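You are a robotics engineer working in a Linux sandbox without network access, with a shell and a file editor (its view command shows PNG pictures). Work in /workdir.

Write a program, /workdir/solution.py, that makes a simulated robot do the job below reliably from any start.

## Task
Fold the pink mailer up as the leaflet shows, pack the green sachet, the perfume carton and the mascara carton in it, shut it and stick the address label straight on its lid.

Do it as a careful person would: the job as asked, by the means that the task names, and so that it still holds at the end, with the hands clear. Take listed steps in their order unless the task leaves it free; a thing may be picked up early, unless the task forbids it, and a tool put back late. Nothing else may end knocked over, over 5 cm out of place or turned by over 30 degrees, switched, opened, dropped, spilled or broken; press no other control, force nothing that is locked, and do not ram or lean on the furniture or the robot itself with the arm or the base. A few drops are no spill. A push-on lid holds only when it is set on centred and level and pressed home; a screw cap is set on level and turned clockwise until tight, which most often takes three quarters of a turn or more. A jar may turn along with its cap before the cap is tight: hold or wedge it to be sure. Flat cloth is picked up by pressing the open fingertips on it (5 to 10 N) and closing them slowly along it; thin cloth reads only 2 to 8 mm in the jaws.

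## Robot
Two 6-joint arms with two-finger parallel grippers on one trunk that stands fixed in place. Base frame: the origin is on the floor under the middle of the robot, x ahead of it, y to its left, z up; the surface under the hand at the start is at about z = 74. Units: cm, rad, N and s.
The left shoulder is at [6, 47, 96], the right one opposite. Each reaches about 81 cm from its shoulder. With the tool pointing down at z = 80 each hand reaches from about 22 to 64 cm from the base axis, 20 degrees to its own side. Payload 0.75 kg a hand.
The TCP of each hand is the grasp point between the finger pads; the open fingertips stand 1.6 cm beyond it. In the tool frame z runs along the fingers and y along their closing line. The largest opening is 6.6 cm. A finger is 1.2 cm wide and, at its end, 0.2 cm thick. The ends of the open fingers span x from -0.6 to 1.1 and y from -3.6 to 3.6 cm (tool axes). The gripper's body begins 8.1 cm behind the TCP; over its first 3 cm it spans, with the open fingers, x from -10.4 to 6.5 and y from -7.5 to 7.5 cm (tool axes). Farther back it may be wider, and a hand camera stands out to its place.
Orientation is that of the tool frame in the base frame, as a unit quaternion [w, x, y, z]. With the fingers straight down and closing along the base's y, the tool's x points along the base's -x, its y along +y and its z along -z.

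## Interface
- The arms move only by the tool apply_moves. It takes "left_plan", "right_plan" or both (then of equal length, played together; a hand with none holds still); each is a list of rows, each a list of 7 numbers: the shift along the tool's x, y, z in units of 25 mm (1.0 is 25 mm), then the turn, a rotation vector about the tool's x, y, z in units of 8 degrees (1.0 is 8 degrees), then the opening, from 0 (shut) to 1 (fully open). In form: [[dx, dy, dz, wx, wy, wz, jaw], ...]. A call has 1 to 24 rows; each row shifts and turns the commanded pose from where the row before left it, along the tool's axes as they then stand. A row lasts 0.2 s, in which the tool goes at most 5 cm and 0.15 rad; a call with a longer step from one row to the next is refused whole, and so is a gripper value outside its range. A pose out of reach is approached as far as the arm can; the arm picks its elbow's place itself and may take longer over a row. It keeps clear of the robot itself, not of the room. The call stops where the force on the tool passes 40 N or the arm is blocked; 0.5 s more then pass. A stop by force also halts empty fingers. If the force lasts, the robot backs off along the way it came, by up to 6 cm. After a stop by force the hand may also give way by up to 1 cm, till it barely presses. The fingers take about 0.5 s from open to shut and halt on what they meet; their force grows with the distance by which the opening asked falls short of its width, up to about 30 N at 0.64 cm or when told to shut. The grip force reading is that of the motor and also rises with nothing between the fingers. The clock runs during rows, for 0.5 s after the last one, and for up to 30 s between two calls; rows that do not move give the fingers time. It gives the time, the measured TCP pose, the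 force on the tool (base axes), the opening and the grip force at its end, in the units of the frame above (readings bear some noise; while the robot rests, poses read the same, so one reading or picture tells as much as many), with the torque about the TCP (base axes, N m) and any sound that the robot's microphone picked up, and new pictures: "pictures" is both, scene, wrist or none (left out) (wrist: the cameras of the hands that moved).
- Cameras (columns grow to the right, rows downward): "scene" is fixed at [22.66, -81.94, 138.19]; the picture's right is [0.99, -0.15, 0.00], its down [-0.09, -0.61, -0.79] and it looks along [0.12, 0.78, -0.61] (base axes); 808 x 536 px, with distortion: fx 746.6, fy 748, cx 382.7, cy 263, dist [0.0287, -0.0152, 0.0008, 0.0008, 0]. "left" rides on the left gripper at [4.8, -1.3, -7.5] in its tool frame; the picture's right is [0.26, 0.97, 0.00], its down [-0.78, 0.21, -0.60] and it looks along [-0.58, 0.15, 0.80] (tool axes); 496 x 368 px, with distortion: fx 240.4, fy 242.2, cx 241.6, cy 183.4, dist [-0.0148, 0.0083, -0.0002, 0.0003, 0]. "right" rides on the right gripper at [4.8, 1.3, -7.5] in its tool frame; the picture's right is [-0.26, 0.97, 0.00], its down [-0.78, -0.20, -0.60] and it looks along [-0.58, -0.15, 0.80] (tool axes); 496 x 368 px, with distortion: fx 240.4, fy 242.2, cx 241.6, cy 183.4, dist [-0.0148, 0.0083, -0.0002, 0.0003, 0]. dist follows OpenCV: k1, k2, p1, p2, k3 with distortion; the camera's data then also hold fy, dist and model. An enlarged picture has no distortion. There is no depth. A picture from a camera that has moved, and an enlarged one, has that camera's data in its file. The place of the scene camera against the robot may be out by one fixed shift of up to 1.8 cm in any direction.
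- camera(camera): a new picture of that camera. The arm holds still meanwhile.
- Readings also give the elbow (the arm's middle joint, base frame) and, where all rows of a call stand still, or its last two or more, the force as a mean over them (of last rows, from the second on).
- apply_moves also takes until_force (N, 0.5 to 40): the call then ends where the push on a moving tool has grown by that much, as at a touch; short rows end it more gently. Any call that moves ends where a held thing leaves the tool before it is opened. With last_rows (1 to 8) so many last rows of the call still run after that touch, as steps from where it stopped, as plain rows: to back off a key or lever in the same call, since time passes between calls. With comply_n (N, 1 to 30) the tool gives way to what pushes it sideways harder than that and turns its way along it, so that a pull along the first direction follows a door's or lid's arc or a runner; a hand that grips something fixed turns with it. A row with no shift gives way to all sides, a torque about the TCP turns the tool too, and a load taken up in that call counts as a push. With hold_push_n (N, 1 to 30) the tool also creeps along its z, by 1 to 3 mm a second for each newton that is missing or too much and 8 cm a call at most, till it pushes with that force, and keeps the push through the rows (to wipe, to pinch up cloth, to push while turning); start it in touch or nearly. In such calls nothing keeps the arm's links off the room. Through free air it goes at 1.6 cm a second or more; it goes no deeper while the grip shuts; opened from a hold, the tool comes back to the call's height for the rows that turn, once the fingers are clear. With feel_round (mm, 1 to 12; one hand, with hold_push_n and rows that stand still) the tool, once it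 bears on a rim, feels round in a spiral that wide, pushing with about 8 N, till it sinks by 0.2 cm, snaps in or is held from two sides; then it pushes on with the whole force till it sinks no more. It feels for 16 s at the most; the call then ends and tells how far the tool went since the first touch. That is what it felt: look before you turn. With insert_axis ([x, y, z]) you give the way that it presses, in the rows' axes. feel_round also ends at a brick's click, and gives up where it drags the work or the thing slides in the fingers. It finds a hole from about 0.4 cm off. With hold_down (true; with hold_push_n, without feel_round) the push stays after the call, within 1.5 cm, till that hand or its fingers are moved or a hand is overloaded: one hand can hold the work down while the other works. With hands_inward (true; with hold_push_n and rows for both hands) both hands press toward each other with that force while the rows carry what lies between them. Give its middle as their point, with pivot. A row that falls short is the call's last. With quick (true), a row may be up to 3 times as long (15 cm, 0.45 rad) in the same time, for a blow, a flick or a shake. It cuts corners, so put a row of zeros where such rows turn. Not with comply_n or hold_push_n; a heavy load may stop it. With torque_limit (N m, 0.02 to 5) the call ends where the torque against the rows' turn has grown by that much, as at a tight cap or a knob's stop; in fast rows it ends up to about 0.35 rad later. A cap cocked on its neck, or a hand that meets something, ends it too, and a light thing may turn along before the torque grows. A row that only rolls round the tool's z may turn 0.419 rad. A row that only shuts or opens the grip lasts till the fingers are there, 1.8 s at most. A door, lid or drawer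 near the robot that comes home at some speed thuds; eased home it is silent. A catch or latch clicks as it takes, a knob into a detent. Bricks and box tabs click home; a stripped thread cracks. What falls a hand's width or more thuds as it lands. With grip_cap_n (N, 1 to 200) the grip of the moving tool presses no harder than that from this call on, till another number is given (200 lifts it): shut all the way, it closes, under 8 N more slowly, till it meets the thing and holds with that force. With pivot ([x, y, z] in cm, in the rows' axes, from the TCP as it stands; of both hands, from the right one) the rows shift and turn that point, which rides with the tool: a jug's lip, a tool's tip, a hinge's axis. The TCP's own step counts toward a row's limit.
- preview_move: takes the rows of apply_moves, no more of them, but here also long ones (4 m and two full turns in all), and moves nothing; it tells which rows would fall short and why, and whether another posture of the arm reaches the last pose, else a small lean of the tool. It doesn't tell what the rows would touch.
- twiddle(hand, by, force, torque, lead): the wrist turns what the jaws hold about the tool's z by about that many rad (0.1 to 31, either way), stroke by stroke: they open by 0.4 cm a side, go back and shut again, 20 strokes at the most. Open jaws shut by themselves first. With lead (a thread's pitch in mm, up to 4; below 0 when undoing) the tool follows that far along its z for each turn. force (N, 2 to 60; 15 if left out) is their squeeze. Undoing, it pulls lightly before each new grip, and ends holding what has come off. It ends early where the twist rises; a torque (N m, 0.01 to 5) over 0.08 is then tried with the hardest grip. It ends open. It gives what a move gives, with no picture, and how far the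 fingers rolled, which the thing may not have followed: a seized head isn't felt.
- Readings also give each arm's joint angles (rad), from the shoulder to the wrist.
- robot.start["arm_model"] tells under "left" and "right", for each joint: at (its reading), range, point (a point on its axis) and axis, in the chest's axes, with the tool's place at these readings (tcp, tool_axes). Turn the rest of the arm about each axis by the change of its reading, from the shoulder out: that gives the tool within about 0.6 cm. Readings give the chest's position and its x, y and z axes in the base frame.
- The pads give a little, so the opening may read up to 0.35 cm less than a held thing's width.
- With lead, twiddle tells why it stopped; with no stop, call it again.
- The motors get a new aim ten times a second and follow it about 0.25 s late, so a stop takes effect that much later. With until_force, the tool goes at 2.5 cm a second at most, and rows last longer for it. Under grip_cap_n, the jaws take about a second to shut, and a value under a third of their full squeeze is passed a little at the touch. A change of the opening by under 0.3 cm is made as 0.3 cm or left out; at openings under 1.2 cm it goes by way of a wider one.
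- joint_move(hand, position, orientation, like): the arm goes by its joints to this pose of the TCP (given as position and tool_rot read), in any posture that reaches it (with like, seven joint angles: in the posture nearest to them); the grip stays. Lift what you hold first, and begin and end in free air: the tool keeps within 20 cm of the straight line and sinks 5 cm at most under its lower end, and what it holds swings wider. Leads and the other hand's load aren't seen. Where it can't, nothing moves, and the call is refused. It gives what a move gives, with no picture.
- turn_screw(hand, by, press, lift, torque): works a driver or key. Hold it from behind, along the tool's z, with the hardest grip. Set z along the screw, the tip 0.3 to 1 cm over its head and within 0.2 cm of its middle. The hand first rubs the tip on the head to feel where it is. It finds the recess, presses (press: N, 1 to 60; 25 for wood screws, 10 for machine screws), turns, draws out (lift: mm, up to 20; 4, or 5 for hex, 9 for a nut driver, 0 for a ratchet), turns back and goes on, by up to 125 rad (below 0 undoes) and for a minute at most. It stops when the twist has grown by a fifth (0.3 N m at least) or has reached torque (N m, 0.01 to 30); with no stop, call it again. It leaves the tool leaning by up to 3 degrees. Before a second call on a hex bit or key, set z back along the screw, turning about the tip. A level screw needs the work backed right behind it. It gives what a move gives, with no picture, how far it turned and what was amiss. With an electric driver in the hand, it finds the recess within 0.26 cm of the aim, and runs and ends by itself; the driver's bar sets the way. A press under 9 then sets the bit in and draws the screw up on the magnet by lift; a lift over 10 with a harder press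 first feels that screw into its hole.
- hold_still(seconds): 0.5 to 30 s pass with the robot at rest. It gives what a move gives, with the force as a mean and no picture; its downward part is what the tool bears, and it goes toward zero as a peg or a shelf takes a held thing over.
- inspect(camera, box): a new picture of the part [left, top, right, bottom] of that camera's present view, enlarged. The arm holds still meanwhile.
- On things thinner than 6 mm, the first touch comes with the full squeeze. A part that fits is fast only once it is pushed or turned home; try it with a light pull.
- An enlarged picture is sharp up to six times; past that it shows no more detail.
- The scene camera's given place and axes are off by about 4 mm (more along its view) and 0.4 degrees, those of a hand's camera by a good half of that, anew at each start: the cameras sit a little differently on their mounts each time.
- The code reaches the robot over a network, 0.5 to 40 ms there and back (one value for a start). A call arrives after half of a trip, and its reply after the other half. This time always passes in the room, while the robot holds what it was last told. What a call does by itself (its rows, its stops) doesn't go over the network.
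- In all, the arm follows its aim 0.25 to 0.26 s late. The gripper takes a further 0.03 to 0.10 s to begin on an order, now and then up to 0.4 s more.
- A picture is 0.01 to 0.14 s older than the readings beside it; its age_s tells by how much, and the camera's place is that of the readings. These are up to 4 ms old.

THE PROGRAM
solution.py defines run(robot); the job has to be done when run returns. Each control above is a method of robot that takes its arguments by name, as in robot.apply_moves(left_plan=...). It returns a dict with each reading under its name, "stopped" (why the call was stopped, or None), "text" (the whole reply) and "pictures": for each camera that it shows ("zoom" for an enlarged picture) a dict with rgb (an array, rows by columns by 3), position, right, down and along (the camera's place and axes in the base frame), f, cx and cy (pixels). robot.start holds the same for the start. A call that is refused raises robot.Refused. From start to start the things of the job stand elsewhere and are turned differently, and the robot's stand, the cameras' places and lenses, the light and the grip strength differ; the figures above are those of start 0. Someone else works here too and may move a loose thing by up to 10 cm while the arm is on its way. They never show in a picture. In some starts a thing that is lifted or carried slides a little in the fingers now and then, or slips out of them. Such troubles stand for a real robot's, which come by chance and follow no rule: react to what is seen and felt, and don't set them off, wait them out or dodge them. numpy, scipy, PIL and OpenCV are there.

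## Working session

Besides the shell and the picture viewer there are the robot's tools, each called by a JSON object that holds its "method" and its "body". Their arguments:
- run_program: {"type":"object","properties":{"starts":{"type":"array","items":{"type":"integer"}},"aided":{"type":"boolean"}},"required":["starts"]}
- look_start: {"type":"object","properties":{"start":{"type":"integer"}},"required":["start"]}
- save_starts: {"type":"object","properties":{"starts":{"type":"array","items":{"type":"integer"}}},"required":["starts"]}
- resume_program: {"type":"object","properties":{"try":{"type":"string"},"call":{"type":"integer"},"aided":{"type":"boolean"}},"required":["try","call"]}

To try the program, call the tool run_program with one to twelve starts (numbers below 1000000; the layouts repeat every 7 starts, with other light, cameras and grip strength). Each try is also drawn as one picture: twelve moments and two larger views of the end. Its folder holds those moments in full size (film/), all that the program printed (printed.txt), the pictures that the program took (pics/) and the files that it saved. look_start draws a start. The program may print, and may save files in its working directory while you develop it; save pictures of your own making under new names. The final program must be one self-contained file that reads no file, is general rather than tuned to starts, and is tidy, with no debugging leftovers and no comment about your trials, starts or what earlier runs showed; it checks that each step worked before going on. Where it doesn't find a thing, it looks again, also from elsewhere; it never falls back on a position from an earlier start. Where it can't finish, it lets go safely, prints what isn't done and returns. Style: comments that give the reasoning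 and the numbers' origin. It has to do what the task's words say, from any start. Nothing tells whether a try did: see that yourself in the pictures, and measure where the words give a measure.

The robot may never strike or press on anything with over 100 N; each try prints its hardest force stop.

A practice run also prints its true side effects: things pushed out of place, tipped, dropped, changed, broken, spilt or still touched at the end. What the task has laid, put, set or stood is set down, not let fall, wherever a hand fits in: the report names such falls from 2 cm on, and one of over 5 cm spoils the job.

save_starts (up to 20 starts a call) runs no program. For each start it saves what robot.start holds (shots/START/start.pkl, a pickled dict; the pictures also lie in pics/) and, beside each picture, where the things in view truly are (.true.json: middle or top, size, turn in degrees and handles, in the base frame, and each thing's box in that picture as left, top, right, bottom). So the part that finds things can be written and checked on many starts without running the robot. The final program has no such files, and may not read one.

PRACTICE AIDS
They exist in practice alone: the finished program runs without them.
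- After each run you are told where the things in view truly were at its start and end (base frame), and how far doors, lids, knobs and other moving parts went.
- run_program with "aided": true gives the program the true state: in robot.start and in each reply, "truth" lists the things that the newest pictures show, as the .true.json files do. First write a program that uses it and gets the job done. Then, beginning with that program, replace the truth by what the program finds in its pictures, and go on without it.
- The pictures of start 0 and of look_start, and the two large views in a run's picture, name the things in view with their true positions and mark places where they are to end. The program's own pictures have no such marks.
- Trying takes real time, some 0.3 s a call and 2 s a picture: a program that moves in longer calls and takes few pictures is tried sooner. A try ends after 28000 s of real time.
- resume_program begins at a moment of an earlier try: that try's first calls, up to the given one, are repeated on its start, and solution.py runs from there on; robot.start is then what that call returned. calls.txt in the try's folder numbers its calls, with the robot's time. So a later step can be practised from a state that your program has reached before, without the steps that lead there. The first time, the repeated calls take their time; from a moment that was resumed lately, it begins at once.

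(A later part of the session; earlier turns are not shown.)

```bash
cd /workdir/dev; cat p6_fold.py
```

```text
BENCH = vec(38.5, 1.0, 0.0)     # x, y, yaw at which both arms reach every panel and clear the stand
SIDE_BENCH = {"right": vec(37, 3, 0), "left": vec(35.5, -0.5, 0)}
FLOOR_SPOT, FLOOR_LEAN = (-1, 2.6), (88, 19, 270)


def press(rig, hand, place, lean, force, jaw=0, above=3.0):
    """Waypoints that bring a hand down on the card, to hold it to the table."""
    return [rig.at(hand, (*place, above), lean, jaw), rig.at(hand, (*place, 0.7), lean, jaw, step=2),
            rig.at(hand, (*place, 0.3), lean, jaw, push=(0, 0, -force), step=1)]


def swing(hinge, radius, angle, behind=0.0):
    """Distance out and height of a point on a panel raised by angle, or behind its outer face."""
    c, s = np.cos(rad(angle)), np.sin(rad(angle))
    return hinge + radius * c + behind * s, HALF + radius * s - behind * c


def stands_at(rig, goal, slack):
    return norm((rig.belief.x[:3] - goal) * (1, 1, 20)) < slack


def square_up(rig, goal):
    start = rig.belief.x[:3].copy()
    spots = {hand: ((3 if rig.folds(hand)["back"] < 45 else 0, 13), (90, 25, 90)) for hand in HANDS
             if sum(rig.folds(hand)[name] for name in ("outer", "top", "inner")) < 15}
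    for hand in [hand for hand in HANDS if hand not in spots][:1]:
        rig.queue(hand, [rig.at(hand, (*place, 11), FLOOR_LEAN, 0) for place in ((-3, 14), FLOOR_SPOT)])
        spots[hand] = FLOOR_SPOT, FLOOR_LEAN
    rig.plan({hand: press(rig, hand, place, (lean[0] + SIDE[hand] * deg(start[2]), *lean[1:]), 14) for hand, (place, lean) in spots.items()})
    steps = int(max(norm((goal - start)[:2]), 13 * abs(start[2] - goal[2])) / 1.5) + 1
    for t in np.arange(1, steps + 1) / steps:
        x, y, yaw = start + (goal - start) * t
        for hand, (place, lean) in spots.items():
            way = rig.way[hand]
            tip = rig.at(hand, (*place, 0.3), lean, 0, frame=(vec(x, y, TABLE), rz(yaw))).tip
            drag = 6 * (tip - way.tip) / norm(tip - way.tip)
            rig.queue(hand, [way._replace(tip=tip, push=drag - 14 * UP, step=2)])
    rig.pause(2)
    rig.plan({hand: rise(rig, hand, 5) for hand in spots})
    rig.expect_pose(goal)


def hold(rig, hand, place, lean, force=15):
    """Press the card to the table with the shut fingertips, once the hand hovers over the place."""
    rig.plan({hand: press(rig, hand, place, lean, 10)[1:]})
    rig.pause(1)
    brace(rig, hand, np.zeros(3), force)


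def brace(rig, hand, against, force=15):
    """The holder pushes back by most of what the other hand pushes; the table's friction takes the rest."""
    rig.queue(hand, [rig.way[hand]._replace(push=-0.6 * against * vec(1, 1, 0) - force * UP)])


def check_pinch(rig, hand, layers, what):
    """Shut jaws read 0.2 cm on one layer of card and 0.6 cm on two."""
    if rig.width(hand) < 0.3 * layers - 0.2:
        raise Blocked(f"the {hand} hand missed {what}")


def blend(start, goal, t):
    return {**start, **{name: start[name] + (angle - start[name]) * t for name, angle in goal.items()}}


def slope(R, away):
    """The angle by which a panel with these axes has risen from the table, 0 to 360 degrees."""
    return (deg(np.arctan2(R[2] @ away, away @ R @ away)) + 45) % 360 - 45


Edge = namedtuple("Edge", "panel u v lean finger")
FRONT_EDGE = Edge("front", -11.9, 3, lambda angle: tool(0, 5, -90), -1)
WING_EDGE = Edge("wing", 17.4, 13.55, lambda angle: ry(-rad(ramp(angle, (5, 30), (13, 20)))) @ tool(90, 5, 90), 1)
SIDE_EDGE = Edge("inner", 0, 22.33, lambda angle: tool(90, ramp(angle, (15, 50), (5, 20)), 90), 1)
PRY_PUSH = 13


def edge_at(edge, folds):
    """The place of an edge, the way from its hinge out to it when flat, and the angle by which its panel has risen."""
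    p, R = locate(folds, *edge[:3])
    away = AWAY[panel_index("left", edge.panel)]
    return p, away, (deg(np.arctan2(R[2] @ away, away @ R @ away)) + 45) % 360 - 45


def over_edge(rig, hand, edge, above=4.0, step=4.0):
    p, away, angle = edge_at(edge, rig.folds(hand))
    return rig.at(hand, p + 1.3 * away + above * UP, edge.lean(angle), 1, edge.finger, step=step)


def pry(rig, hand, edge, goal):
    """One open finger's pad pushes level against a panel's edge and carries it up by friction."""
    folds = rig.folds(hand)
    (start, away, first), last = edge_at(edge, folds), edge_at(edge, blend(folds, goal, 1))[2]
    bite, force = np.clip(start[2] - HALF, 0, 1.7), PRY_PUSH * ramp(first, (2, 5), (1, 0.85))

    def at(angle, clear, push, step):
        p, lean = edge_at(edge, blend(folds, goal, (angle - first) / (last - first)))[0], edge.lean(angle)
        depth, pad = ramp(angle, (35, 70), (bite, 1.7)), lean[:, 2] @ away / lean[2, 2]
        p += away * (clear - depth * min(pad, np.tan(rad(90 - max(angle, 1))))) - UP * (depth + HALF)
        return rig.at(hand, (*p[:2], max(p[2], 0.05)), lean, 1, edge.finger, push, step)

    def inward(angle):
        return -away * force * (ramp(angle, (3, 6, 20, 30, 45, 90), (0.85, 1, 1, 0.85, 0.65, 0.4))
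                                * ramp(angle - first, (0, 30), (ramp(first, (5, 30), (1, 0.2)), 1)))

    down = -6 * UP * (bite < 1.5)
    rig.plan({hand: [over_edge(rig, hand, edge, 0.4 - bite, 2), at(first, 1.1, down, 1)]})
    rig.play()
    down *= ramp(rig.last[hand + "_wrist_force"][2], (3, 9), (2.2, 1))     # friction in the joints may have kept it off the table
    rig.queue(hand, [at(first, 1.1, down, 1), at(first, 0, inward(first) + down, 0.4)])
    brace(rig, OTHER[hand], rig.way[hand].push)
    rig.play()
    if (rig.pose(hand)[0] - rig.way[hand].tip)[:2] @ rig.way[hand].push[:2] > 2 * norm(inward(first)):
        raise Blocked(f"the {hand} finger rode over the edge")
    angle = first
    while angle < last:
        angle = min(last, angle + np.clip(0.35 * angle, 2.5, 12))
        rig.queue(hand, [at(angle, 0, inward(angle) + UP * ramp(angle, (10, 20), (1, -1)), 0.4 if angle < 30 else 0.9)])
        brace(rig, OTHER[hand], rig.way[hand].push)
        rig.pause(0)
    rig.expect(hand, **goal)
    rig.play(chunk=8)


def sprung(folds):
    """Where creases come to rest after being folded this far."""
    return {name: max(0, 0.55 * (angle - 11)) for name, angle in folds.items()}


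def let_go(rig, hand, edge, goal):
    """Ease the panel back to where it will rest, and lift the finger clear."""
    brace(rig, OTHER[hand], np.zeros(3))
    rig.expect(hand, **sprung(goal))
    rig.plan({hand: [over_edge(rig, hand, edge, above, 1.5) for above in (0, 3)]})
    rig.plan({OTHER[hand]: rise(rig, OTHER[hand], 2)})


def lift_edge(rig, hand, edge, goal, spot, lean, enough):
    """Pry until the edge rests at least this high. A finger that slips off leaves a slight set, which
    gives the next try a deeper bite."""
    holder = OTHER[hand]
    for attempt in range(7):
        rig.plan({hand: [over_edge(rig, hand, edge)], holder: [rig.at(holder, (*spot, 3), lean, 0)]})
        rig.look()
        if edge_at(edge, rig.folds(hand))[0][2] - HALF >= enough + (0 if attempt else 0.5):
            return
        try:
            hold(rig, holder, spot, lean)
            pry(rig, hand, edge, goal)
        except Blocked as stop:
            print(f"prying the {edge.panel} panel again: {stop}")
        let_go(rig, hand, edge, goal)
    raise Blocked(f"the {edge.panel} panel would not lift")


def crease_front(rig):
    lean = (95, 44, 90)
    rig.plan({"left": [rig.at("left", (-6, 6, 10), FRONT_EDGE.lean(0), 1)], "right": [rig.at("right", (4.5, 9, 6), lean, 0)]})
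    lift_edge(rig, "left", FRONT_EDGE, {"front": 33}, (4.5, -0.5), lean, 0.3)


def crease_wing(rig):
    lean = (80, 40, 90)
    rig.plan({"left": [rig.at("left", (4, 14, 10), (70, 20, 40), 1)], "right": [rig.at("right", (8, 5, 6), lean, 0)]})
    lift_edge(rig, "left", WING_EDGE, {"wing": 45}, (17, 3), lean, 0.9)


def raise_back(rig):
    hand, holder, low, spot, radius = "left", "right", (10, 41, -90), (0.0, -3), 10.8
    u, start = 5.66 + radius, rig.folds(hand)["back"]

    def lean(angle):
        bend, skew = ramp(angle, (0, 40, 95), (34, 26, 0)), ramp(angle, (0, 40, 95, 125, 148), (-3, 10, 26, 26, 33))
        return ry(-rad(min(angle, 141))) @ rx(rad(bend)) @ rz(-rad(skew)) @ tool(90, 90, 270)

    def at(angle, jaw=1, push=None, step=1.8, v=8.2):
        out, z = swing(5.66, radius, angle, HALF)
        if push is None:
            push = (-3 * np.sin(rad(angle)), -2, 3 * np.cos(rad(angle)))
        return rig.at(hand, (out, v, z), lean(angle), jaw, -1, push=push, step=step)

    rig.plan({hand: [rig.at(hand, (u, 16, 12), (90, 40, 130), 1), rig.at(hand, (u, 17, 9), lean(0), 1, -1)],
              holder: [rig.at(holder, (2, 9, 9), (60, 25, -30), 0), rig.at(holder, (0, 3, 8), (10, 25, -90), 0), rig.at(holder, (*spot, 3), low, 0)]})
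    rig.look()
    if start < 15:
        rig.plan({hand: [rig.at(hand, (u, 14.5, 0.6), lean(0), 1, -1, step=2)]})
        way_in = [rig.at(hand, (u, v, 0.05), lean(0), 1, -1, push=(0, -inward, -2), step=0.9) for v, inward in ((13.5, 0), (8.4, 3))]
    else:
        way_in = [at(start - 10, v=17, step=3), at(start - 10)]
    hold(rig, holder, spot, low, 13)
    rig.plan({hand: way_in})
    rig.pause(1)
    rig.play()
    rig.plan({hand: [at(angle) for angle in (6, 15, 25, 40, 60, 78, 93, 104) if angle > start - 10]})
    rig.expect(hand, back=104, wing=10)
    rig.play()
    rig.plan({hand: [at(104, jaw, v=5.8) for jaw in (1, 0.75, 0.5, 0.25, 0)]})
    rig.pause(2)

    def held(angle, force, step=1.8):
        return at(angle, 0, (0, -0.2 * force, -force), step, 5.8)

    rig.plan({hand: [held(106, 9)]})
    rig.play()
    check_pinch(rig, hand, 1, "the lid")
    rig.plan({holder: rise(rig, holder, 1)})
    rig.pause(1)
    rig.play()
    rig.plan({holder: [rig.at(holder, (-4.5, -1, 2.5), (10, 40, -90), 0), rig.at(holder, (-4.5, 20, 5), (10, 38, -90), 0)]})
    rig.play()
    for angle, force in ((125, 9), (141, 10), (148, 12)):
        rig.plan({hand: [held(angle, force, 1)]})
        rig.expect(hand, back=angle)
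        rig.play()
    rig.call("hold_still", seconds=6)
    rig.plan({hand: [held(angle, force) for angle, force in ((125, 9), (110, 8), (95, 6), (85, 3))]})
    rig.expect(hand, back=85, back_ear=-10)
    rig.expect(holder, back_ear=-10)
    rig.play()
    out, z = swing(5.66, radius, 84)
    rig.plan({hand: [rig.at(hand, (out, 5.8, z), lean(84), 0.7)]})
    rig.pause(2)
    rig.plan({hand: [rig.at(hand, (out, 17, z + 5), lean(84), 0.7)]})


def raise_front(rig):
    hand, holder, spot, lean = "left", "right", (2, 7.6), (85, 43, 90)
    edge = FRONT_EDGE._replace(v=-2.3)
    rig.plan({hand: [rig.at(hand, (-7, 12, 12), edge.lean(0), 1)], holder: [rig.at(holder, (-1, 16, 9), lean, 0)]})
    rig.plan({hand: [over_edge(rig, hand, edge)], holder: [rig.at(holder, (*spot, 3), lean, 0)]})
    rig.look()
    hold(rig, holder, spot, lean)
    pry(rig, hand, edge, {"front": 85})

    def go(angle, force):
        p, R = locate({"front": angle}, "front", -10.2, edge.v, HALF)
        rig.queue(hand, [rig.at(hand, p, (0, ramp(angle, (90, 130), (5, 15)), -90), ramp(angle, (100, 140), (1, 0.3)), -1, force * R[:, 2], 1.2)])
        brace(rig, holder, rig.way[hand].push)
        rig.pause(0)

    for angle in (100, 115, 130, 140, 148):
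        go(angle, 7)
    rig.expect(hand, front=146)
    rig.play()
    rig.call("hold_still", seconds=6)
    for angle, force in ((130, 4), (110, 2), (90, 0), (70, 0)):
        go(angle, force)
    for side in HANDS:
        rig.expect(side, front=84, front_ear=-12)
    rig.plan({hand: rise(rig, hand, 5), holder: [rig.at(holder, (0, 9, 3), lean, 0)]})


EAR_IN = 75


def take_places(rig, hand, way):
    """From the parked hands: this one turns beside the box and goes to its way, the other hovers over the floor."""
    holder = OTHER[hand]
    rig.plan({hand: [way._replace(tip=rig.at(hand, (-4, 19, 13), FLOOR_LEAN, 0).tip), way],
              holder: [rig.at(holder, place, FLOOR_LEAN, 0) for place in ((-3, 14, 12), (*FLOOR_SPOT, 9), (*FLOOR_SPOT, 3))]})


def fold_ear(rig, hand, ear):
    end, jaws, azimuths = (1, (0.6, 0.35, 0.5), (98, 86, 71)) if ear == "back ear" else (-1, (0.6, 0, 0), (82, 82, 92))
    folds = rig.folds(hand)

    def at(angle, beyond=0.0, clear=0.0, force=0.0, step=1.5):
        radius = ramp(angle, (100, 150), (4.3, 3.2)) + beyond
        p, R = locate({**folds, ear: angle}, ear, end * 6.8, 8.98 + radius, 0.2 + clear)
        lean = ramp(angle, (20, 100, 150), azimuths) + end * max(0, -angle), 53, ramp(angle, (80, 120), (0, 15 * (end > 0)))
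        return rig.at(hand, (*p[:2], max(p[2], 1.3)), lean, ramp(angle, (50, 100, 150), jaws), end, force * R[:, 2], step)

    start = folds[ear]
    rig.plan({hand: [way._replace(tip=way.tip + z * UP) for way, z in
                     ((at(start, 2.5, 1.3, step=4), 2.7), (at(start, clear=1.3), 1.5), (at(start, clear=1.3), 0))]})
    rig.play()
    rig.plan({hand: [at(a, force=2) for a in np.linspace(start, 152, 9)]})
    rig.expect(hand, **{ear: 152})
    rig.play(chunk=3)
    rig.call("hold_still", seconds=4)
    rig.plan({hand: [at(a) for a in (130, 100)] + [rig.at(hand, (0, 16, 5), (90, 52, 0), rig.way[hand].jaw, step=3)]})
    rig.expect(hand, **{ear: 90})
    rig.play()


def fold_ears(rig, hand):
    take_places(rig, hand, rig.at(hand, (0, 16, 6), (90, 52, 0), 0.8))
    rig.look()
    hold(rig, OTHER[hand], FLOOR_SPOT, FLOOR_LEAN)
    for ear in ("back ear", "front ear"):
        if rig.folds(hand)[ear] < EAR_IN:
            fold_ear(rig, hand, ear)
    rig.expect(hand, front=76, back=69)


def straighten(rig, hand):
    holder, lean = OTHER[hand], (90, 19, 270)
    take_places(rig, hand, rig.at(hand, (-9, 9, 10), lean, 0))
    hold(rig, holder, FLOOR_SPOT, FLOOR_LEAN)

    def front(angle, step):
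        return rig.at(hand, locate({"front": angle}, "front", -10.3, 7, 0.8)[0], lean, 0, step=step)

    def back(angle, v, step):
        return rig.at(hand, locate({"back": angle, "lid": 0, "wing": 0}, "wing", 18, v, 0.8)[0], lean, 0, step=step)

    rig.plan({hand: [front(60, 3), front(95, 1)]})
    rig.play()
    rig.call("hold_still", seconds=3)
    rig.plan({hand: [front(70, 0.7), rig.at(hand, (-8, 12, 10), lean, 0), rig.at(hand, (-2, 17, 12), lean, 0), back(52, 16.5, 4), back(52, 12, 3), back(93, 12, 1.5)]})
    rig.play()
    rig.call("hold_still", seconds=3)
    rig.plan({hand: [back(72, 12, 0.7), back(68, 17, 3)]})
    rig.expect(hand, front=86, back=85)


def crease_side(rig, hand):
    take_places(rig, hand, over_edge(rig, hand, SIDE_EDGE, above=7))
    lift_edge(rig, hand, SIDE_EDGE, {"outer": 10, "top": 45, "inner": 45}, FLOOR_SPOT, FLOOR_LEAN, 3.5)


def lift_side(rig, hand):
    holder = OTHER[hand]

    def at(outer, inner, jaw, clear=0.0, beyond=0.0, step=1.5):
        p, R = locate({"outer": outer, "top": 0, "inner": inner}, "inner", 0, 20.2 + beyond, clear)
        return rig.at(hand, p, (90, 90 - outer - inner, 90), jaw, step=step)

    def deep(outer, top, jaw, beyond=0.0, step=1.5):
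        p, R = locate({"outer": outer, "top": top}, "top", -3.8, 15.15 + beyond)
        return rig.at(hand, p, R @ rz(rad(10)) @ tool(90, 90, 90), jaw, step=step)

    folds = rig.folds(hand)
    risen = np.clip(folds["outer"], 0, 28)
    start = partial(at, risen, np.clip(edge_at(SIDE_EDGE, folds)[2] + 28, 52, 70) - risen)
    rig.plan({hand: [start(1, 1.2, 5, 3)]})
    hold(rig, holder, FLOOR_SPOT, FLOOR_LEAN)
    rig.plan({hand: [start(1, 1.2, -0.3), start(0.6, 0.5), start(0.3), start(0)]})
    rig.pause(2)
    rig.play()
    check_pinch(rig, hand, 1, "the inner wall")
    rig.plan({hand: [at(outer, inner, 0) for outer, inner in ((max(risen, 10), 76), (28, 58), (42, 38), (60, 10))]})
    rig.expect(hand, outer=60, inner=10)
    rig.play()
    rig.plan({hand: [at(42, 5, 0), at(42, 5, 0.8)]})
    rig.pause(2)
    rig.expect(hand, outer=30, top=0, inner=20)
    rig.look()
    rig.plan({hand: [deep(42, 0, jaw) for jaw in (0.8, 0.5, 0.25, 0)]})
    rig.pause(2)
    rig.expect(hand, outer=42, inner=0)
    rig.play()
    rig.plan({hand: [deep(outer, top, 0, 0.5 * min(top / 88, 1)) for outer, top in ((36, 20), (24, 42), (9, 70), (3, 102))]})
    rig.expect(hand, outer=3, top=102)
    rig.play()
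    rig.call("hold_still", seconds=6)
    rig.plan({hand: [deep(outer, top, 0, 0.5) for outer, top in ((30, 70), (50, 55))]})
    rig.expect(hand, outer=50, top=55)
    rig.play()
    rig.plan({hand: [deep(32, 60, 0, 0.5), deep(32, 60, 0.8, 0.5)]})
    rig.pause(2)
    rig.plan({hand: [deep(32, 60, 0.8, 9, 3)]})
    rig.expect(hand, outer=25, top=56, inner=22)
    rig.look()


def side_way(rig, hand, v, z, tilt, width, inward=0.0, down=0.0, step=1.0):
    lean = rx(-rad(tilt)) @ ry(-rad(ramp(tilt, (10, 40, 55), (20, 10, 5)))) @ tool(90, 0, 90)
    return rig.at(hand, (-1.0, v, z), lean, width / (2 * HALF_OPEN), 1, (0, -inward, -down), step)


def raise_side(rig, hand):
    at = partial(side_way, rig, hand)
    rig.plan({hand: [at(19, 9, 30, 0, step=3), at(17.7, 1.5, 30, 0, step=2), at(15, 1.2, 38, 0)]})
    rig.play()
    rig.plan({hand: [at(13.5, 1.5, 42, 0, 1), at(11.5, 3.6, 42, 0, 2), at(9.5, 4.3, 42, 0, 3)]})
    rig.expect(hand, outer=90)
    rig.play()
    rig.call("hold_still", seconds=5)
    rig.plan({hand: [at(12, 4, 42, 0), at(15.5, 3.4, 42, 0), at(17.2, 3.4, 48, 4.8, step=2)]})
    rig.expect(hand, outer=50)
    rig.look()


def roll_side(rig, hand):
    holder, at = OTHER[hand], partial(side_way, rig, hand)
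    rig.plan({hand: [at(v, z, tilt, 4.8, 1.5) for v, z, tilt in ((14, 3.4, 55), (12, 3.5, 55), (10.7, 3.8, 53))]
              + [at(9.5, 3.9, 48, 4.8, 2.5)]})
    rig.expect(hand, outer=90, inner=35)
    rig.play()
    rig.plan({hand: [at(9.5, 3.8, 33, 4.8, 2.5), at(9.5, 3.7, 18, 4.6, 2.5), at(9.5, 3.7, 18, 4.6)]})
    rig.expect(hand, top=70, inner=47)
    rig.play()
    rig.plan({holder: rise(rig, holder, 8) + [rig.at(holder, (-3, 14, 11), FLOOR_LEAN, 0)]})
    rig.play()


def lock_side(rig, hand):
    """Squeeze the inner wall home and drag it down until both of its tabs click into the floor."""
    at, clicks = partial(side_way, rig, hand), rig.clicks

    def nip(z, tilt, width, down=0.0):
        return at(9.5 + (z - 6.5) * np.tan(rad(tilt)), z, tilt, width, 0, down, 0.6)

    rig.plan({hand: [at(9.5, 3.3, 5, 4), nip(2.8, -6, 3.4)]})
    for squeeze, grip in ((1.45, 9), (0, 12), (1.45, 14)):
        rig.plan({hand: [nip(2.6, -15, 2.8), nip(2.5, -15, 2.3)]})
        rig.expect(hand, top=75, inner=100)
        rig.play(grip_cap_n=200)
        rig.plan({hand: [nip(2.4, -15, 2, 3)._replace(jaw=squeeze / (2 * HALF_OPEN))]})
        rig.pause(3)
        rig.play()
        if rig.clicks < clicks + 2:
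            rig.plan({hand: [nip(z, -15, 2.2, down)._replace(jaw=0) for z, down in ((2.1, 10), (1.3, 10 + grip))]})
            rig.pause(2)
            rig.play(grip_cap_n=grip)
        rig.plan({hand: [nip(1.5, -15, 2.8, 3)]})
        rig.pause(1)
        if rig.clicks >= clicks + 2:
            rig.plan({hand: [at(10.6, 2.5, -3, 4), at(11.3, 3, 0, 4.8), at(11.3, 9, 0, 4.8, step=2)]})
            rig.expect(hand, outer=90, top=82, inner=97)
            rig.play(grip_cap_n=200)
            return
    raise Blocked("the tabs did not click")


def unroll_side(rig, hand):
    """Back out the way the hand came, with the box held down: a wall that springs open would cling to the fingers."""
    holder, at = OTHER[hand], partial(side_way, rig, hand)
    rig.plan({hand: [at(9.9, 2.8, -3, 3.6), at(9.8, 3.3, 5, 4), at(9.7, 3.6, 18, 4.6)]})
    rig.plan({holder: [rig.at(holder, (*FLOOR_SPOT, z), FLOOR_LEAN, 0) for z in (9, 3)]})
    rig.play(grip_cap_n=200)
    hold(rig, holder, FLOOR_SPOT, FLOOR_LEAN)
    rig.plan({hand: [at(9.7, 3.9, 48, 4.8), at(12, 3.5, 55, 4.8), at(17.2, 3.4, 48, 4.8, step=2)]})
    rig.expect(hand, outer=70, top=60, inner=80)
    rig.look()


def press_ridge(rig, hand):
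    """Tabs that have only caught the rims of their slots go home under a push on the wall's top."""
    at, clicks = partial(side_way, rig, hand), rig.clicks
    rig.plan({hand: [at(15, 9, 25, 0, step=3)]})
    for v in (8.9, 8.55, 9.2):
        rig.plan({hand: [at(v, 8.2, 10, 0, step=2), at(v, 6.9, 10, 0, step=0.7), at(v, 6.6, 10, 0, down=20)]})
        rig.pause(2)
        rig.plan({hand: [at(v, 8.2, 10, 0)]})
        rig.play()
        if rig.clicks >= clicks + 2:
            break
    rig.expect(hand, outer=90, top=82, inner=97)


def fold_side(rig, hand):
    """Take a side wall on from wherever it has got to."""
    if not stands_at(rig, SIDE_BENCH[hand], 1.5):
        square_up(rig, SIDE_BENCH[hand])
        withdraw(rig)
    if rig.folds(hand)["top"] < 25:
        crease_side(rig, hand)
        lift_side(rig, hand)
        if rig.folds(hand)["top"] < 25:
            raise Blocked("the top of the side wall did not crease")
    else:
        take_places(rig, hand, side_way(rig, hand, 20, 10, 30, 0, step=3))
        hold(rig, OTHER[hand], FLOOR_SPOT, FLOOR_LEAN)
    raise_side(rig, hand)
    roll_side(rig, hand)
    try:
        lock_side(rig, hand)
    except Blocked as stop:
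        print(f"trouble locking the {hand} side wall: {stop}")
        unroll_side(rig, hand)
        if rig.folds(hand)["outer"] > 80:
            press_ridge(rig, hand)
```

```bash
cd /workdir/dev; cat p4b_things.py p8_goods.py p9_job.py
```

```text
BLOCK_TOP, FEEDER_TOP, LID_TOP = 2.4, 7.5, 6.5      # heights above the table
LABEL_LENGTH, LABEL_WIDTH, LABEL_OVERHANG = 8.5, 6.0, 2.8

# tint tells a good's colour from log(R / G) and log(B / G), which are (0.11, -0.16) on the wooden block.
# shapes lists how it may be met: (width between the jaws, length, height) and the level that it rises from.
Good = namedtuple("Good", "name tint shapes")
SACHET = Good("green sachet", lambda a, b: (a + 0.35 * b < -0.04) & (a < 0.03) & (b < -0.08) & (b > -0.45),
              [((0.5, 6, 6), BLOCK_TOP), ((6, 8, 0.6), BLOCK_TOP), ((6, 8, 0.6), 0)])
PERFUME = Good("perfume carton", lambda a, b: (b < -0.36) & (a > -0.02) & (a < 0.45),
               [((2.8, 7.5, 1.7), BLOCK_TOP), ((2.8, 7.5, 1.7), 0)])
MASCARA = Good("mascara carton", lambda a, b: (b - a > 0.3) & (a < -0.08),
               [((2, 9, 1.7), BLOCK_TOP), ((2, 9, 1.7), 0)])
Sight = namedtuple("Sight", "top yaw size")        # middle of the upper face, direction of the width, shape


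def good_evidence(view, good):
    """1 on the good's colour and -1 on wood and card. Grey counts little: it may be glare on the good itself."""
    log = np.log(cv2.GaussianBlur(view.tone, (0, 0), 0.7) + 0.04)
    a, b = log[..., 0] - log[..., 1], log[..., 2] - log[..., 1]
    ground = (np.hypot(a - 0.11, b + 0.16) < 0.08) | view.pink
    return np.where(good.tint(a, b), 1, np.where(ground, -1, -0.3)) * (view.tone.max(2) > 0.38)


def within_outline(view, image, corners):
    """The sum of an image over the silhouette of a convex body, and the number of pixels in that."""
    pixel, depth = view.project(corners)
    low, high = (np.clip(end, 0, image.shape[::-1]).astype(int) for end in (pixel.min(0), pixel.max(0) + 2))
    if depth.min() < 1 or (high <= low).any():
        return 0.0, 0
    mask = np.zeros((high - low)[::-1], np.uint8)
    cv2.fillConvexPoly(mask, cv2.convexHull(np.round((pixel - low) * 16).astype(np.int32)), 1, shift=4)
    return (image[low[1]:high[1], low[0]:high[0]] * mask).sum(), mask.sum()


def locate_good(views, good, shapes=None):
    """Where a good lies, or None. The first view proposes places, and all views judge the silhouettes."""
    maps = [good_evidence(view, good) for view in views]
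    _, _, stats, middles = cv2.connectedComponentsWithStats((maps[0] > 0).astype(np.uint8))
    blobs = [i for i in np.argsort(-stats[:, cv2.CC_STAT_AREA]) if i and stats[i, cv2.CC_STAT_AREA] > 40][:3]
    best, sight = 0, None
    for blob, (size, level) in product(blobs, shapes or good.shapes):
        box = np.array(list(product((-0.5, 0.5), (-0.5, 0.5), (0, 1)))) * size

        def sums(pose):
            corners = box @ rz(pose[2]).T + (*pose[:2], TABLE + level)
            return np.array([within_outline(view, image, corners) for view, image in zip(views, maps)])

        def merit(pose):
            return sums(pose)[:, 0].sum()

        x, y, _ = views[0].on_level(middles[blob], TABLE + level + 0.7 * size[2])[0]
        if not (19 < x < 66 and -60 < y < 25):      # the part of the table that the right hand reaches
            continue
        turns = [climb(merit, vec(x, y, yaw), (0.8,)) for yaw in rad(np.arange(-80, 90, 20))]
        score, pose = climb(merit, max(turns, key=lambda turn: turn[0])[1], (2, 1, 0.5, 0.25, 0.1))
        agreement, area = sums(pose)[0]
        if score > best and agreement > 0.2 * area > 0:
            yaw = (pose[2] + np.pi / 2) % np.pi - np.pi / 2
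            best, sight = score, Sight(vec(*pose[:2], TABLE + level + size[2]), yaw, size)
    return sight


def rectangle(near, far, half_width):
    return np.array([(near, -half_width, 0), (far, -half_width, 0), (far, half_width, 0), (near, half_width, 0)], float)


def fit_label(views, maps, level, border, start=None):
    """Share of a perfect match, and x, y, yaw of the label, from maps that are 1 on it and -1 on what it lies on.

    border is a rectangle of that ground round the label's middle."""
    label = rectangle(-LABEL_LENGTH / 2, LABEL_LENGTH / 2, LABEL_WIDTH / 2)
    if start is None:
        start = best_match(views, maps, level, [(border, -1), (label, 0.5)])[1]
    grid = np.array(list(product(np.arange(-7.1, 7.2, 0.2), np.arange(-5.1, 5.2, 0.2), [0])))
    on_label, on_border = (((grid >= shape.min(0)) & (grid <= shape.max(0))).all(1) for shape in (label, border))
    on_border &= ~on_label
    weight = np.where(on_label, 1.0, -1.0)[on_label | on_border]
    grid = grid[on_label | on_border]

    def seen(pose):
        points = grid @ rz(pose[2]).T + (*pose[:2], TABLE + level)
        pixels = [view.project(points)[0][None] for view in views]
        return weight * np.mean([(view.sample(p, image) * view.inside(p))[0] for view, image, p in zip(views, maps, pixels)], axis=0)

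    pose = climb(lambda pose: seen(pose).sum(), start, (1, 0.5, 0.25, 0.1))[1]
    return min(seen(pose)[weight > 0].mean(), seen(pose)[weight < 0].mean()), pose


def locate_label(view, fingers):
    """The label is a pale patch with the dark feeder on three sides; yaw points away from its free end."""
    bright = cv2.morphologyEx(view.tone.mean(2), cv2.MORPH_CLOSE, np.ones((5, 5), np.uint8))      # wipes out the print
    image = (np.clip((bright - 0.6) / 0.15, -1, 1) * ~fingers).astype(np.float32)
    border = rectangle(LABEL_OVERHANG + 0.4 - LABEL_LENGTH / 2, LABEL_LENGTH / 2 + 2, LABEL_WIDTH / 2 + 1.6)
    share, pose = fit_label([view], [image], FEEDER_TOP, border)
    return pose if share > 0.55 else None


def search(rig, hand, find, what):
    """Look down on the table on this hand's side from several places, until find(views) gives something."""
    for x, y, z in ((38, 42, 22), (46, 45, 24), (31, 45, 24), (38, 28, 26), (40, 56, 24)):
        rig.plan({hand: [rig.at(hand, (x, y, z), (90, -12, 0), 1, frame=(TABLE * UP, np.eye(3)))]})
        found = find(rig.glance())
        if found is not None:
            return found
    raise Blocked(f"the {what} is not to be seen")


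SACHET_HEIGHT, SACHET_BITE = 8.0, 1.5
CARTON_TILT = 13
GOODS_GRIP = 14     # N: firm for a few grams, and gentle on a thin carton


def bite_of(size):
    return SACHET_BITE if size[2] > 2 else max(size[2] - 0.45, 0.4)


def pick_up(rig, good):
    """Pinch a good across its width from above and lift it; gives its shape.

    Someone may move it meanwhile, so it is seen again from every height, last with the fingers beside it."""
    def find(views):
        return locate_good([views["right"], views["scene"]], good)

    def at(up, gap, step):
        lean = (90, 0, 0) if sight.size[2] > 2 else (-90, CARTON_TILT, 180)
        return rig.at("right", (0, 0, up), lean, min(gap / (2 * HALF_OPEN), 1), step=step, frame=(sight.top, rz(sight.yaw)))

    sight, stage = search(rig, "right", find, good.name), 0
    for _ in range(10):
        goal = (at(8, 6.6, 4), at(1.2, 6.6, 2), at(-bite_of(sight.size), sight.size[0] + 3, 0.8))[stage]
        rig.plan({"right": [goal]})
        before, sight = sight, find(rig.glance())
        if sight is None and stage == 0:
            raise Blocked(f"lost sight of the {good.name}")
        sight = sight or before
        still = norm(sight.top - before.top) < 0.7 and abs(np.sin(sight.yaw - before.yaw)) < 0.2
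        arrived = rig.pose("right")[0][2] < goal.tip[2] + 0.6
        if stage == 2 and still and arrived:
            break
        if stage == 2:
            rig.plan({"right": rise(rig, "right", 3)})
        stage = 2 if stage == 1 and still else 1
    else:
        raise Blocked(f"could not get the fingers round the {good.name}")
    rig.plan({"right": [goal._replace(jaw=0)]})
    rig.pause(5)
    rig.play(grip_cap_n=GOODS_GRIP)
    # The pads give by up to 0.35 cm, and the sachet's sealed rim is 0.3 cm thick.
    if not max(sight.size[0] - 0.6, 0.1) < rig.width("right") < sight.size[0] + 0.5:
        raise Blocked(f"the {good.name} is not squarely in the fingers")
    rig.plan({"right": [goal._replace(tip=vec(*goal.tip[:2], z), jaw=0, step=step) for z, step in ((goal.tip[2] + 2.5, 1), (TABLE + 15, 2.5))]})
    rig.play(carrying=True)
    return sight.size


def lay_sachet(rig):
    foot = vec(-0.7, -6.6, 2 * HALF)

    def at(angle, tilt, width, up=0.0, back=0.0, step=1.0):
        """The lower finger bears the sachet's upper end, which has sunk by this angle."""
        lean = tool(88, tilt, 270)
        end = foot + rx(-rad(angle)) @ vec(0, 0.3, SACHET_HEIGHT) + vec(0, back, up + 0.3 * np.sin(rad(angle)))
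        tip = end + ramp(angle, (40, 75), (SACHET_BITE, 1.2)) * lean[:, 2]
        return rig.at("right", tip, lean, width / (2 * HALF_OPEN), -1, step=step)

    def held(tilt, *place):
        return at(tilt, tilt, 0.6, *place)._replace(jaw=0)

    rig.plan({"right": [held(10, 8.5, 19, 3.5)]})
    rig.look(carrying=True)
    rig.plan({"right": [held(10, 8.5, 8, 3.5), held(20, 8.5, 2.5, 3), held(33, 2, 0.5, 2), held(33)]})
    rig.pause(1)
    rig.play(carrying=True)
    rig.plan({"right": [at(36, 33, 2.4)]})
    rig.pause(2)
    rig.plan({"right": [at(50, 28, 4), at(62, 22, 5), at(70, 17, 5.5), at(76, 15, 5.5), at(76, 15, 5.5, -0.2, 1.9, 0.4)]})
    rig.pause(2)
    rig.play(grip_cap_n=200)
    rig.plan({"right": [at(76, 10, 4.5, 2, 1.2), at(76, 10, 4.5, 10, 1.2, 2.5)]})


def lay_flat(rig, size, v, azimuth, under):
    def at(up, gap=0.0, down=0.0, step=1.0, out=0.0):
        place = 0.4 - 0.1 * out, v + out, 2 * HALF + under + size[2] - bite_of(size) + up
        return rig.at("right", place, (azimuth, CARTON_TILT, 180), min(gap / (2 * HALF_OPEN), 1), push=(0, 0, -down), step=step)

    rig.plan({"right": [at(10, step=3.5, out=15)]})
    rig.look(carrying=True)
    rig.plan({"right": [at(8.5, step=3.5), at(1.5, step=2), at(0, down=2, step=0.6)]})
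    rig.pause(1)
    rig.play(carrying=True)
    rig.plan({"right": [at(0, size[0] + 0.9)]})
    rig.pause(2)
    rig.plan({"right": [at(2, size[0] + 0.9), at(11, size[0] + 0.9, step=3)]})
    rig.play(grip_cap_n=200)


BERTHS = {SACHET.name: (-2, 0, 0), PERFUME.name: (3.1, 0, 0), MASCARA.name: (-3, 30, 0.6)}


def pack(rig, good):
    size = pick_up(rig, good)
    for _ in range(2):
        try:
            return lay_sachet(rig) if size[2] > 2 else lay_flat(rig, size, *BERTHS[good.name])
        except Blocked:
            if rig.jaw["right"] > 0 or rig.width("right") < 0.1:
                raise
            rig.plan({"right": rise(rig, "right", max(TABLE + 15 - rig.way["right"].tip[2], 1))})
            rig.play(carrying=True)
    rig.plan({"right": [rig.at("right", (0, 17, z), (90, 0, 0), 0, step=step) for z, step in ((15, 3), (0.6, 1))]})
    rig.play(until_force=6)
    raise Blocked(f"the {good.name} would not go in and was set down beside the box")


def is_packed(rig, good):
    """Whether the hand's camera, from over the box, sees a good patch of the good's colour on its floor."""
    for place, lean in (((-0.5, 6, 13), (90, 0, 0)), ((-1.5, 0, 14), (20, 13, 180))):
        rig.plan({"right": [rig.at("right", (-2, 16, 15), lean, 1), rig.at("right", place, lean, 1)]})
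        view = rig.glance()["right"]
        origin, axes = rig.frame()
        floor = origin + np.array(list(product(np.arange(-5, 5.1, 0.25), np.arange(-7.5, 7.6, 0.25), [1.2]))) @ axes.T
        pixel = view.project(floor)[0]
        seen = (view.sample(pixel[None], good_evidence(view, good).astype(np.float32))[0] > 0.5) & view.inside(pixel)
        if seen.sum() * 0.25 ** 2 > 3:
            return True
    return False


def pack_good(rig, good):
    for _ in range(4):
        try:
            pack(rig, good)
        except Blocked as stop:
            print(f"trouble with the {good.name}: {stop}")
            withdraw(rig, blocked=True)
        packed = is_packed(rig, good)
        withdraw(rig)
        if packed:
            return
    raise Unfinished(f"packing the {good.name}")


LABEL_BITE = 1.3
LABEL_PLACE = (0.1, -1.8)


def label_lean(slope):
    return ry(rad(slope)) @ tool(54, 90, 90)


def holds_label(rig):
    """Paper reads as no opening at all, but it raises the motor's force by a third over that of empty jaws."""
    return rig.last["left_gripper_force"] > 1.14 * rig.empty_grip


def take_label(rig):
    def find(views):
        return locate_label(views["left"], rig.fingers)

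    x, y, yaw = search(rig, "left", find, "address label")
    rig.plan({"left": [rig.at("left", (1, 3, FEEDER_TOP + 10), (90, -8, 0), 1, frame=(vec(x, y, TABLE), rz(yaw)))]})
    closer = find(rig.glance())
    x, y, yaw = (x, y, yaw) if closer is None else closer
    frame = vec(x, y, TABLE) - rz(yaw)[:, 0] * LABEL_LENGTH / 2, rz(yaw)

    def at(along, up, slope, width, step=1.5):
        return rig.at("left", (along, 0, FEEDER_TOP + up), label_lean(slope), width / (2 * HALF_OPEN), step=step, frame=frame)

    rig.plan({"left": [at(-0.5, 8, 42, 5, 4), at(-0.5, 0.1, 42, 5, 2)]})
    rig.play()
    rig.plan({"left": [at(LABEL_BITE, 0.1, 42, 5)]})
    rig.play()
    rig.plan({"left": [at(LABEL_BITE, 0.4, 42, width) for width in (3.5, 2, 1, 0)]})
    rig.pause(3)
    rig.play()
    if not holds_label(rig):
        raise Blocked("the fingers missed the label")
    rig.plan({"left": [at(along, up, slope, 0, 1) for along, up, slope in ((2, 2, 45), (3.5, 4.5, 50), (5, 7.5, 55), (5, 11, 45))]})
    rig.play(carrying=True)
    if not holds_label(rig):
        raise Blocked("the label stayed on the feeder")


def stick_label(rig):
    u, v = LABEL_PLACE
    far = u + LABEL_LENGTH / 2

    def held(ahead, up, width=0.0, back=0.0, step=1.0):
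        lean = label_lean(45)
        return rig.at("left", vec(far - ahead, v, LID_TOP + up) - back * lean[:, 2], lean, width / (2 * HALF_OPEN), step=step)

    def dab(strip, across, up, force=0.0, step=1.5):
        place = far - (strip + 0.5) * LABEL_LENGTH / 3, across - v, LID_TOP + up
        return rig.at("right", place, (100, 35, 90), 0, push=(0, 0, -force), step=step)

    take_label(rig)
    rig.plan({"left": [held(4.7, 11, step=3), held(4.7, 8.5, step=2)]})
    rig.look(carrying=True)
    rig.plan({"left": [held(4.7, 6.8), held(4.7, 5.4), held(5.7, 4), held(6.4, 2.5)], "right": [dab(-0.1, 14, 8, step=4)]})
    rig.play()
    rig.plan({"right": [dab(-0.1, 3, 6, step=4), dab(-0.1, 0, 1.5), dab(-0.1, 0, 0, 7, 0.5)]})
    rig.pause(2)
    rig.play()
    rig.plan({"left": [held(6.4, 2.7, 1.4)]})
    rig.pause(3)
    rig.plan({"left": [held(ahead, up, 1.4, step=0.6) for ahead, up in ((7.8, 2.3), (9.5, 2), (10.5, 3))]})
    rig.play(chunk=4)
    rig.plan({"left": [held(6, 5, 1.4, 12, 3)]})
    for strip, across in product((0, 1, 2), (-1.7, 1.7)):
        rig.plan({"right": rise(rig, "right", 1.2)[:1] + [dab(strip, across, 1.2, step=2), dab(strip, across, 0, 7, 0.6)]})
        rig.pause(2)
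    rig.plan({"right": [dab(2, 1.7, 2), dab(2, 3, 9, step=3)]})
    rig.play()


def label_on_lid(rig):
    """The label's u, v and turn on the lid as the parked hands' cameras see it, or None."""
    views = [view for view in rig.views().values() if view.hand]
    maps = [(np.where(view.pink, -1, 1) * (view.tone.max(2) > 0.5)).astype(np.float32) for view in views]
    origin, axes = rig.frame()
    start = vec(*(origin + axes @ (*LABEL_PLACE, 0))[:2], rig.belief.x[2])
    share, pose = fit_label(views, maps, LID_TOP, rectangle(-5, 5, 5), start)
    return vec(*((vec(*pose[:2], TABLE) - origin) @ axes)[:2], deg(pose[2] - start[2])) if share > 0.3 else None


def fold_at_least(rig, hand, **least):
    folds = rig.folds(hand)
    return all(folds[name.replace("_", " ")] >= angle for name, angle in least.items())


def place_blank(rig):
    calibrate(rig)
    withdraw(rig)
    achieve(rig, "squaring the blank up", partial(stands_at, rig, BENCH, 1), partial(square_up, goal=BENCH), tries=5)


def raise_walls(rig):
    achieve(rig, "creasing the front wall", partial(fold_at_least, rig, "left", front=2.5), crease_front)
    achieve(rig, "the back wall", partial(fold_at_least, rig, "left", back=60), crease_wing, raise_back)
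    achieve(rig, "the front wall", partial(fold_at_least, rig, "left", front=60), raise_front)


def tuck_ears(rig):
    for hand in HANDS:
        done = partial(fold_at_least, rig, hand, front_ear=EAR_IN, back_ear=EAR_IN)
        achieve(rig, f"the {hand} ears", done, partial(fold_ears, hand=hand))
    achieve(rig, "setting the walls upright", partial(fold_at_least, rig, "left", front=81, back=78), partial(straighten, hand="right"))


def lock_wall(rig, hand):
    clicks = rig.clicks
    achieve(rig, f"the {hand} side wall", lambda: rig.clicks >= clicks + 2 and fold_at_least(rig, hand, outer=82),
            partial(fold_side, hand=hand), tries=5)
    rig.settle(hand, outer=89.6, top=82, inner=97.3, front_ear=89.5, back_ear=89.5)


def shut(rig):
    def creased():
        return all(fold_at_least(rig, hand, wing=85, flap=40, lid=12) for hand in HANDS)

    achieve(rig, "creasing the lid, its wings and its flap", creased, crease_top)
    achieve(rig, "shutting the lid", partial(fold_at_least, rig, "left", lid=82), partial(shut_lid, hand="left"))


def label(rig):
    achieve(rig, "sticking the label", lambda: label_on_lid(rig) is not None, stick_label)
    print("the label lies at u, v = %.1f, %.1f cm on the lid, turned by %.0f degrees" % tuple(label_on_lid(rig)))


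JOB = [("square the blank up", place_blank), ("raise the front and back walls", raise_walls), ("fold the ears in", tuck_ears),
       *((f"lock the {hand} side wall", partial(lock_wall, hand=hand)) for hand in ("right", "left")),
       *((f"pack the {good.name}", partial(pack_good, good=good)) for good in (SACHET, PERFUME, MASCARA)),
       ("shut the mailer", shut), ("stick the label on", label)]


def run(robot):
    rig = Rig(robot)
    for number, (name, step) in enumerate(JOB):
        try:
            step(rig)
        except (Unfinished, Blocked) as trouble:
            print("gave up on", trouble)
            print("not done:", "; ".join(name for name, _ in JOB[number:]))
            if isinstance(trouble, Blocked):
                with suppress(Unfinished):
                    withdraw(rig, blocked=True)
            return
        print("done:", name)
```

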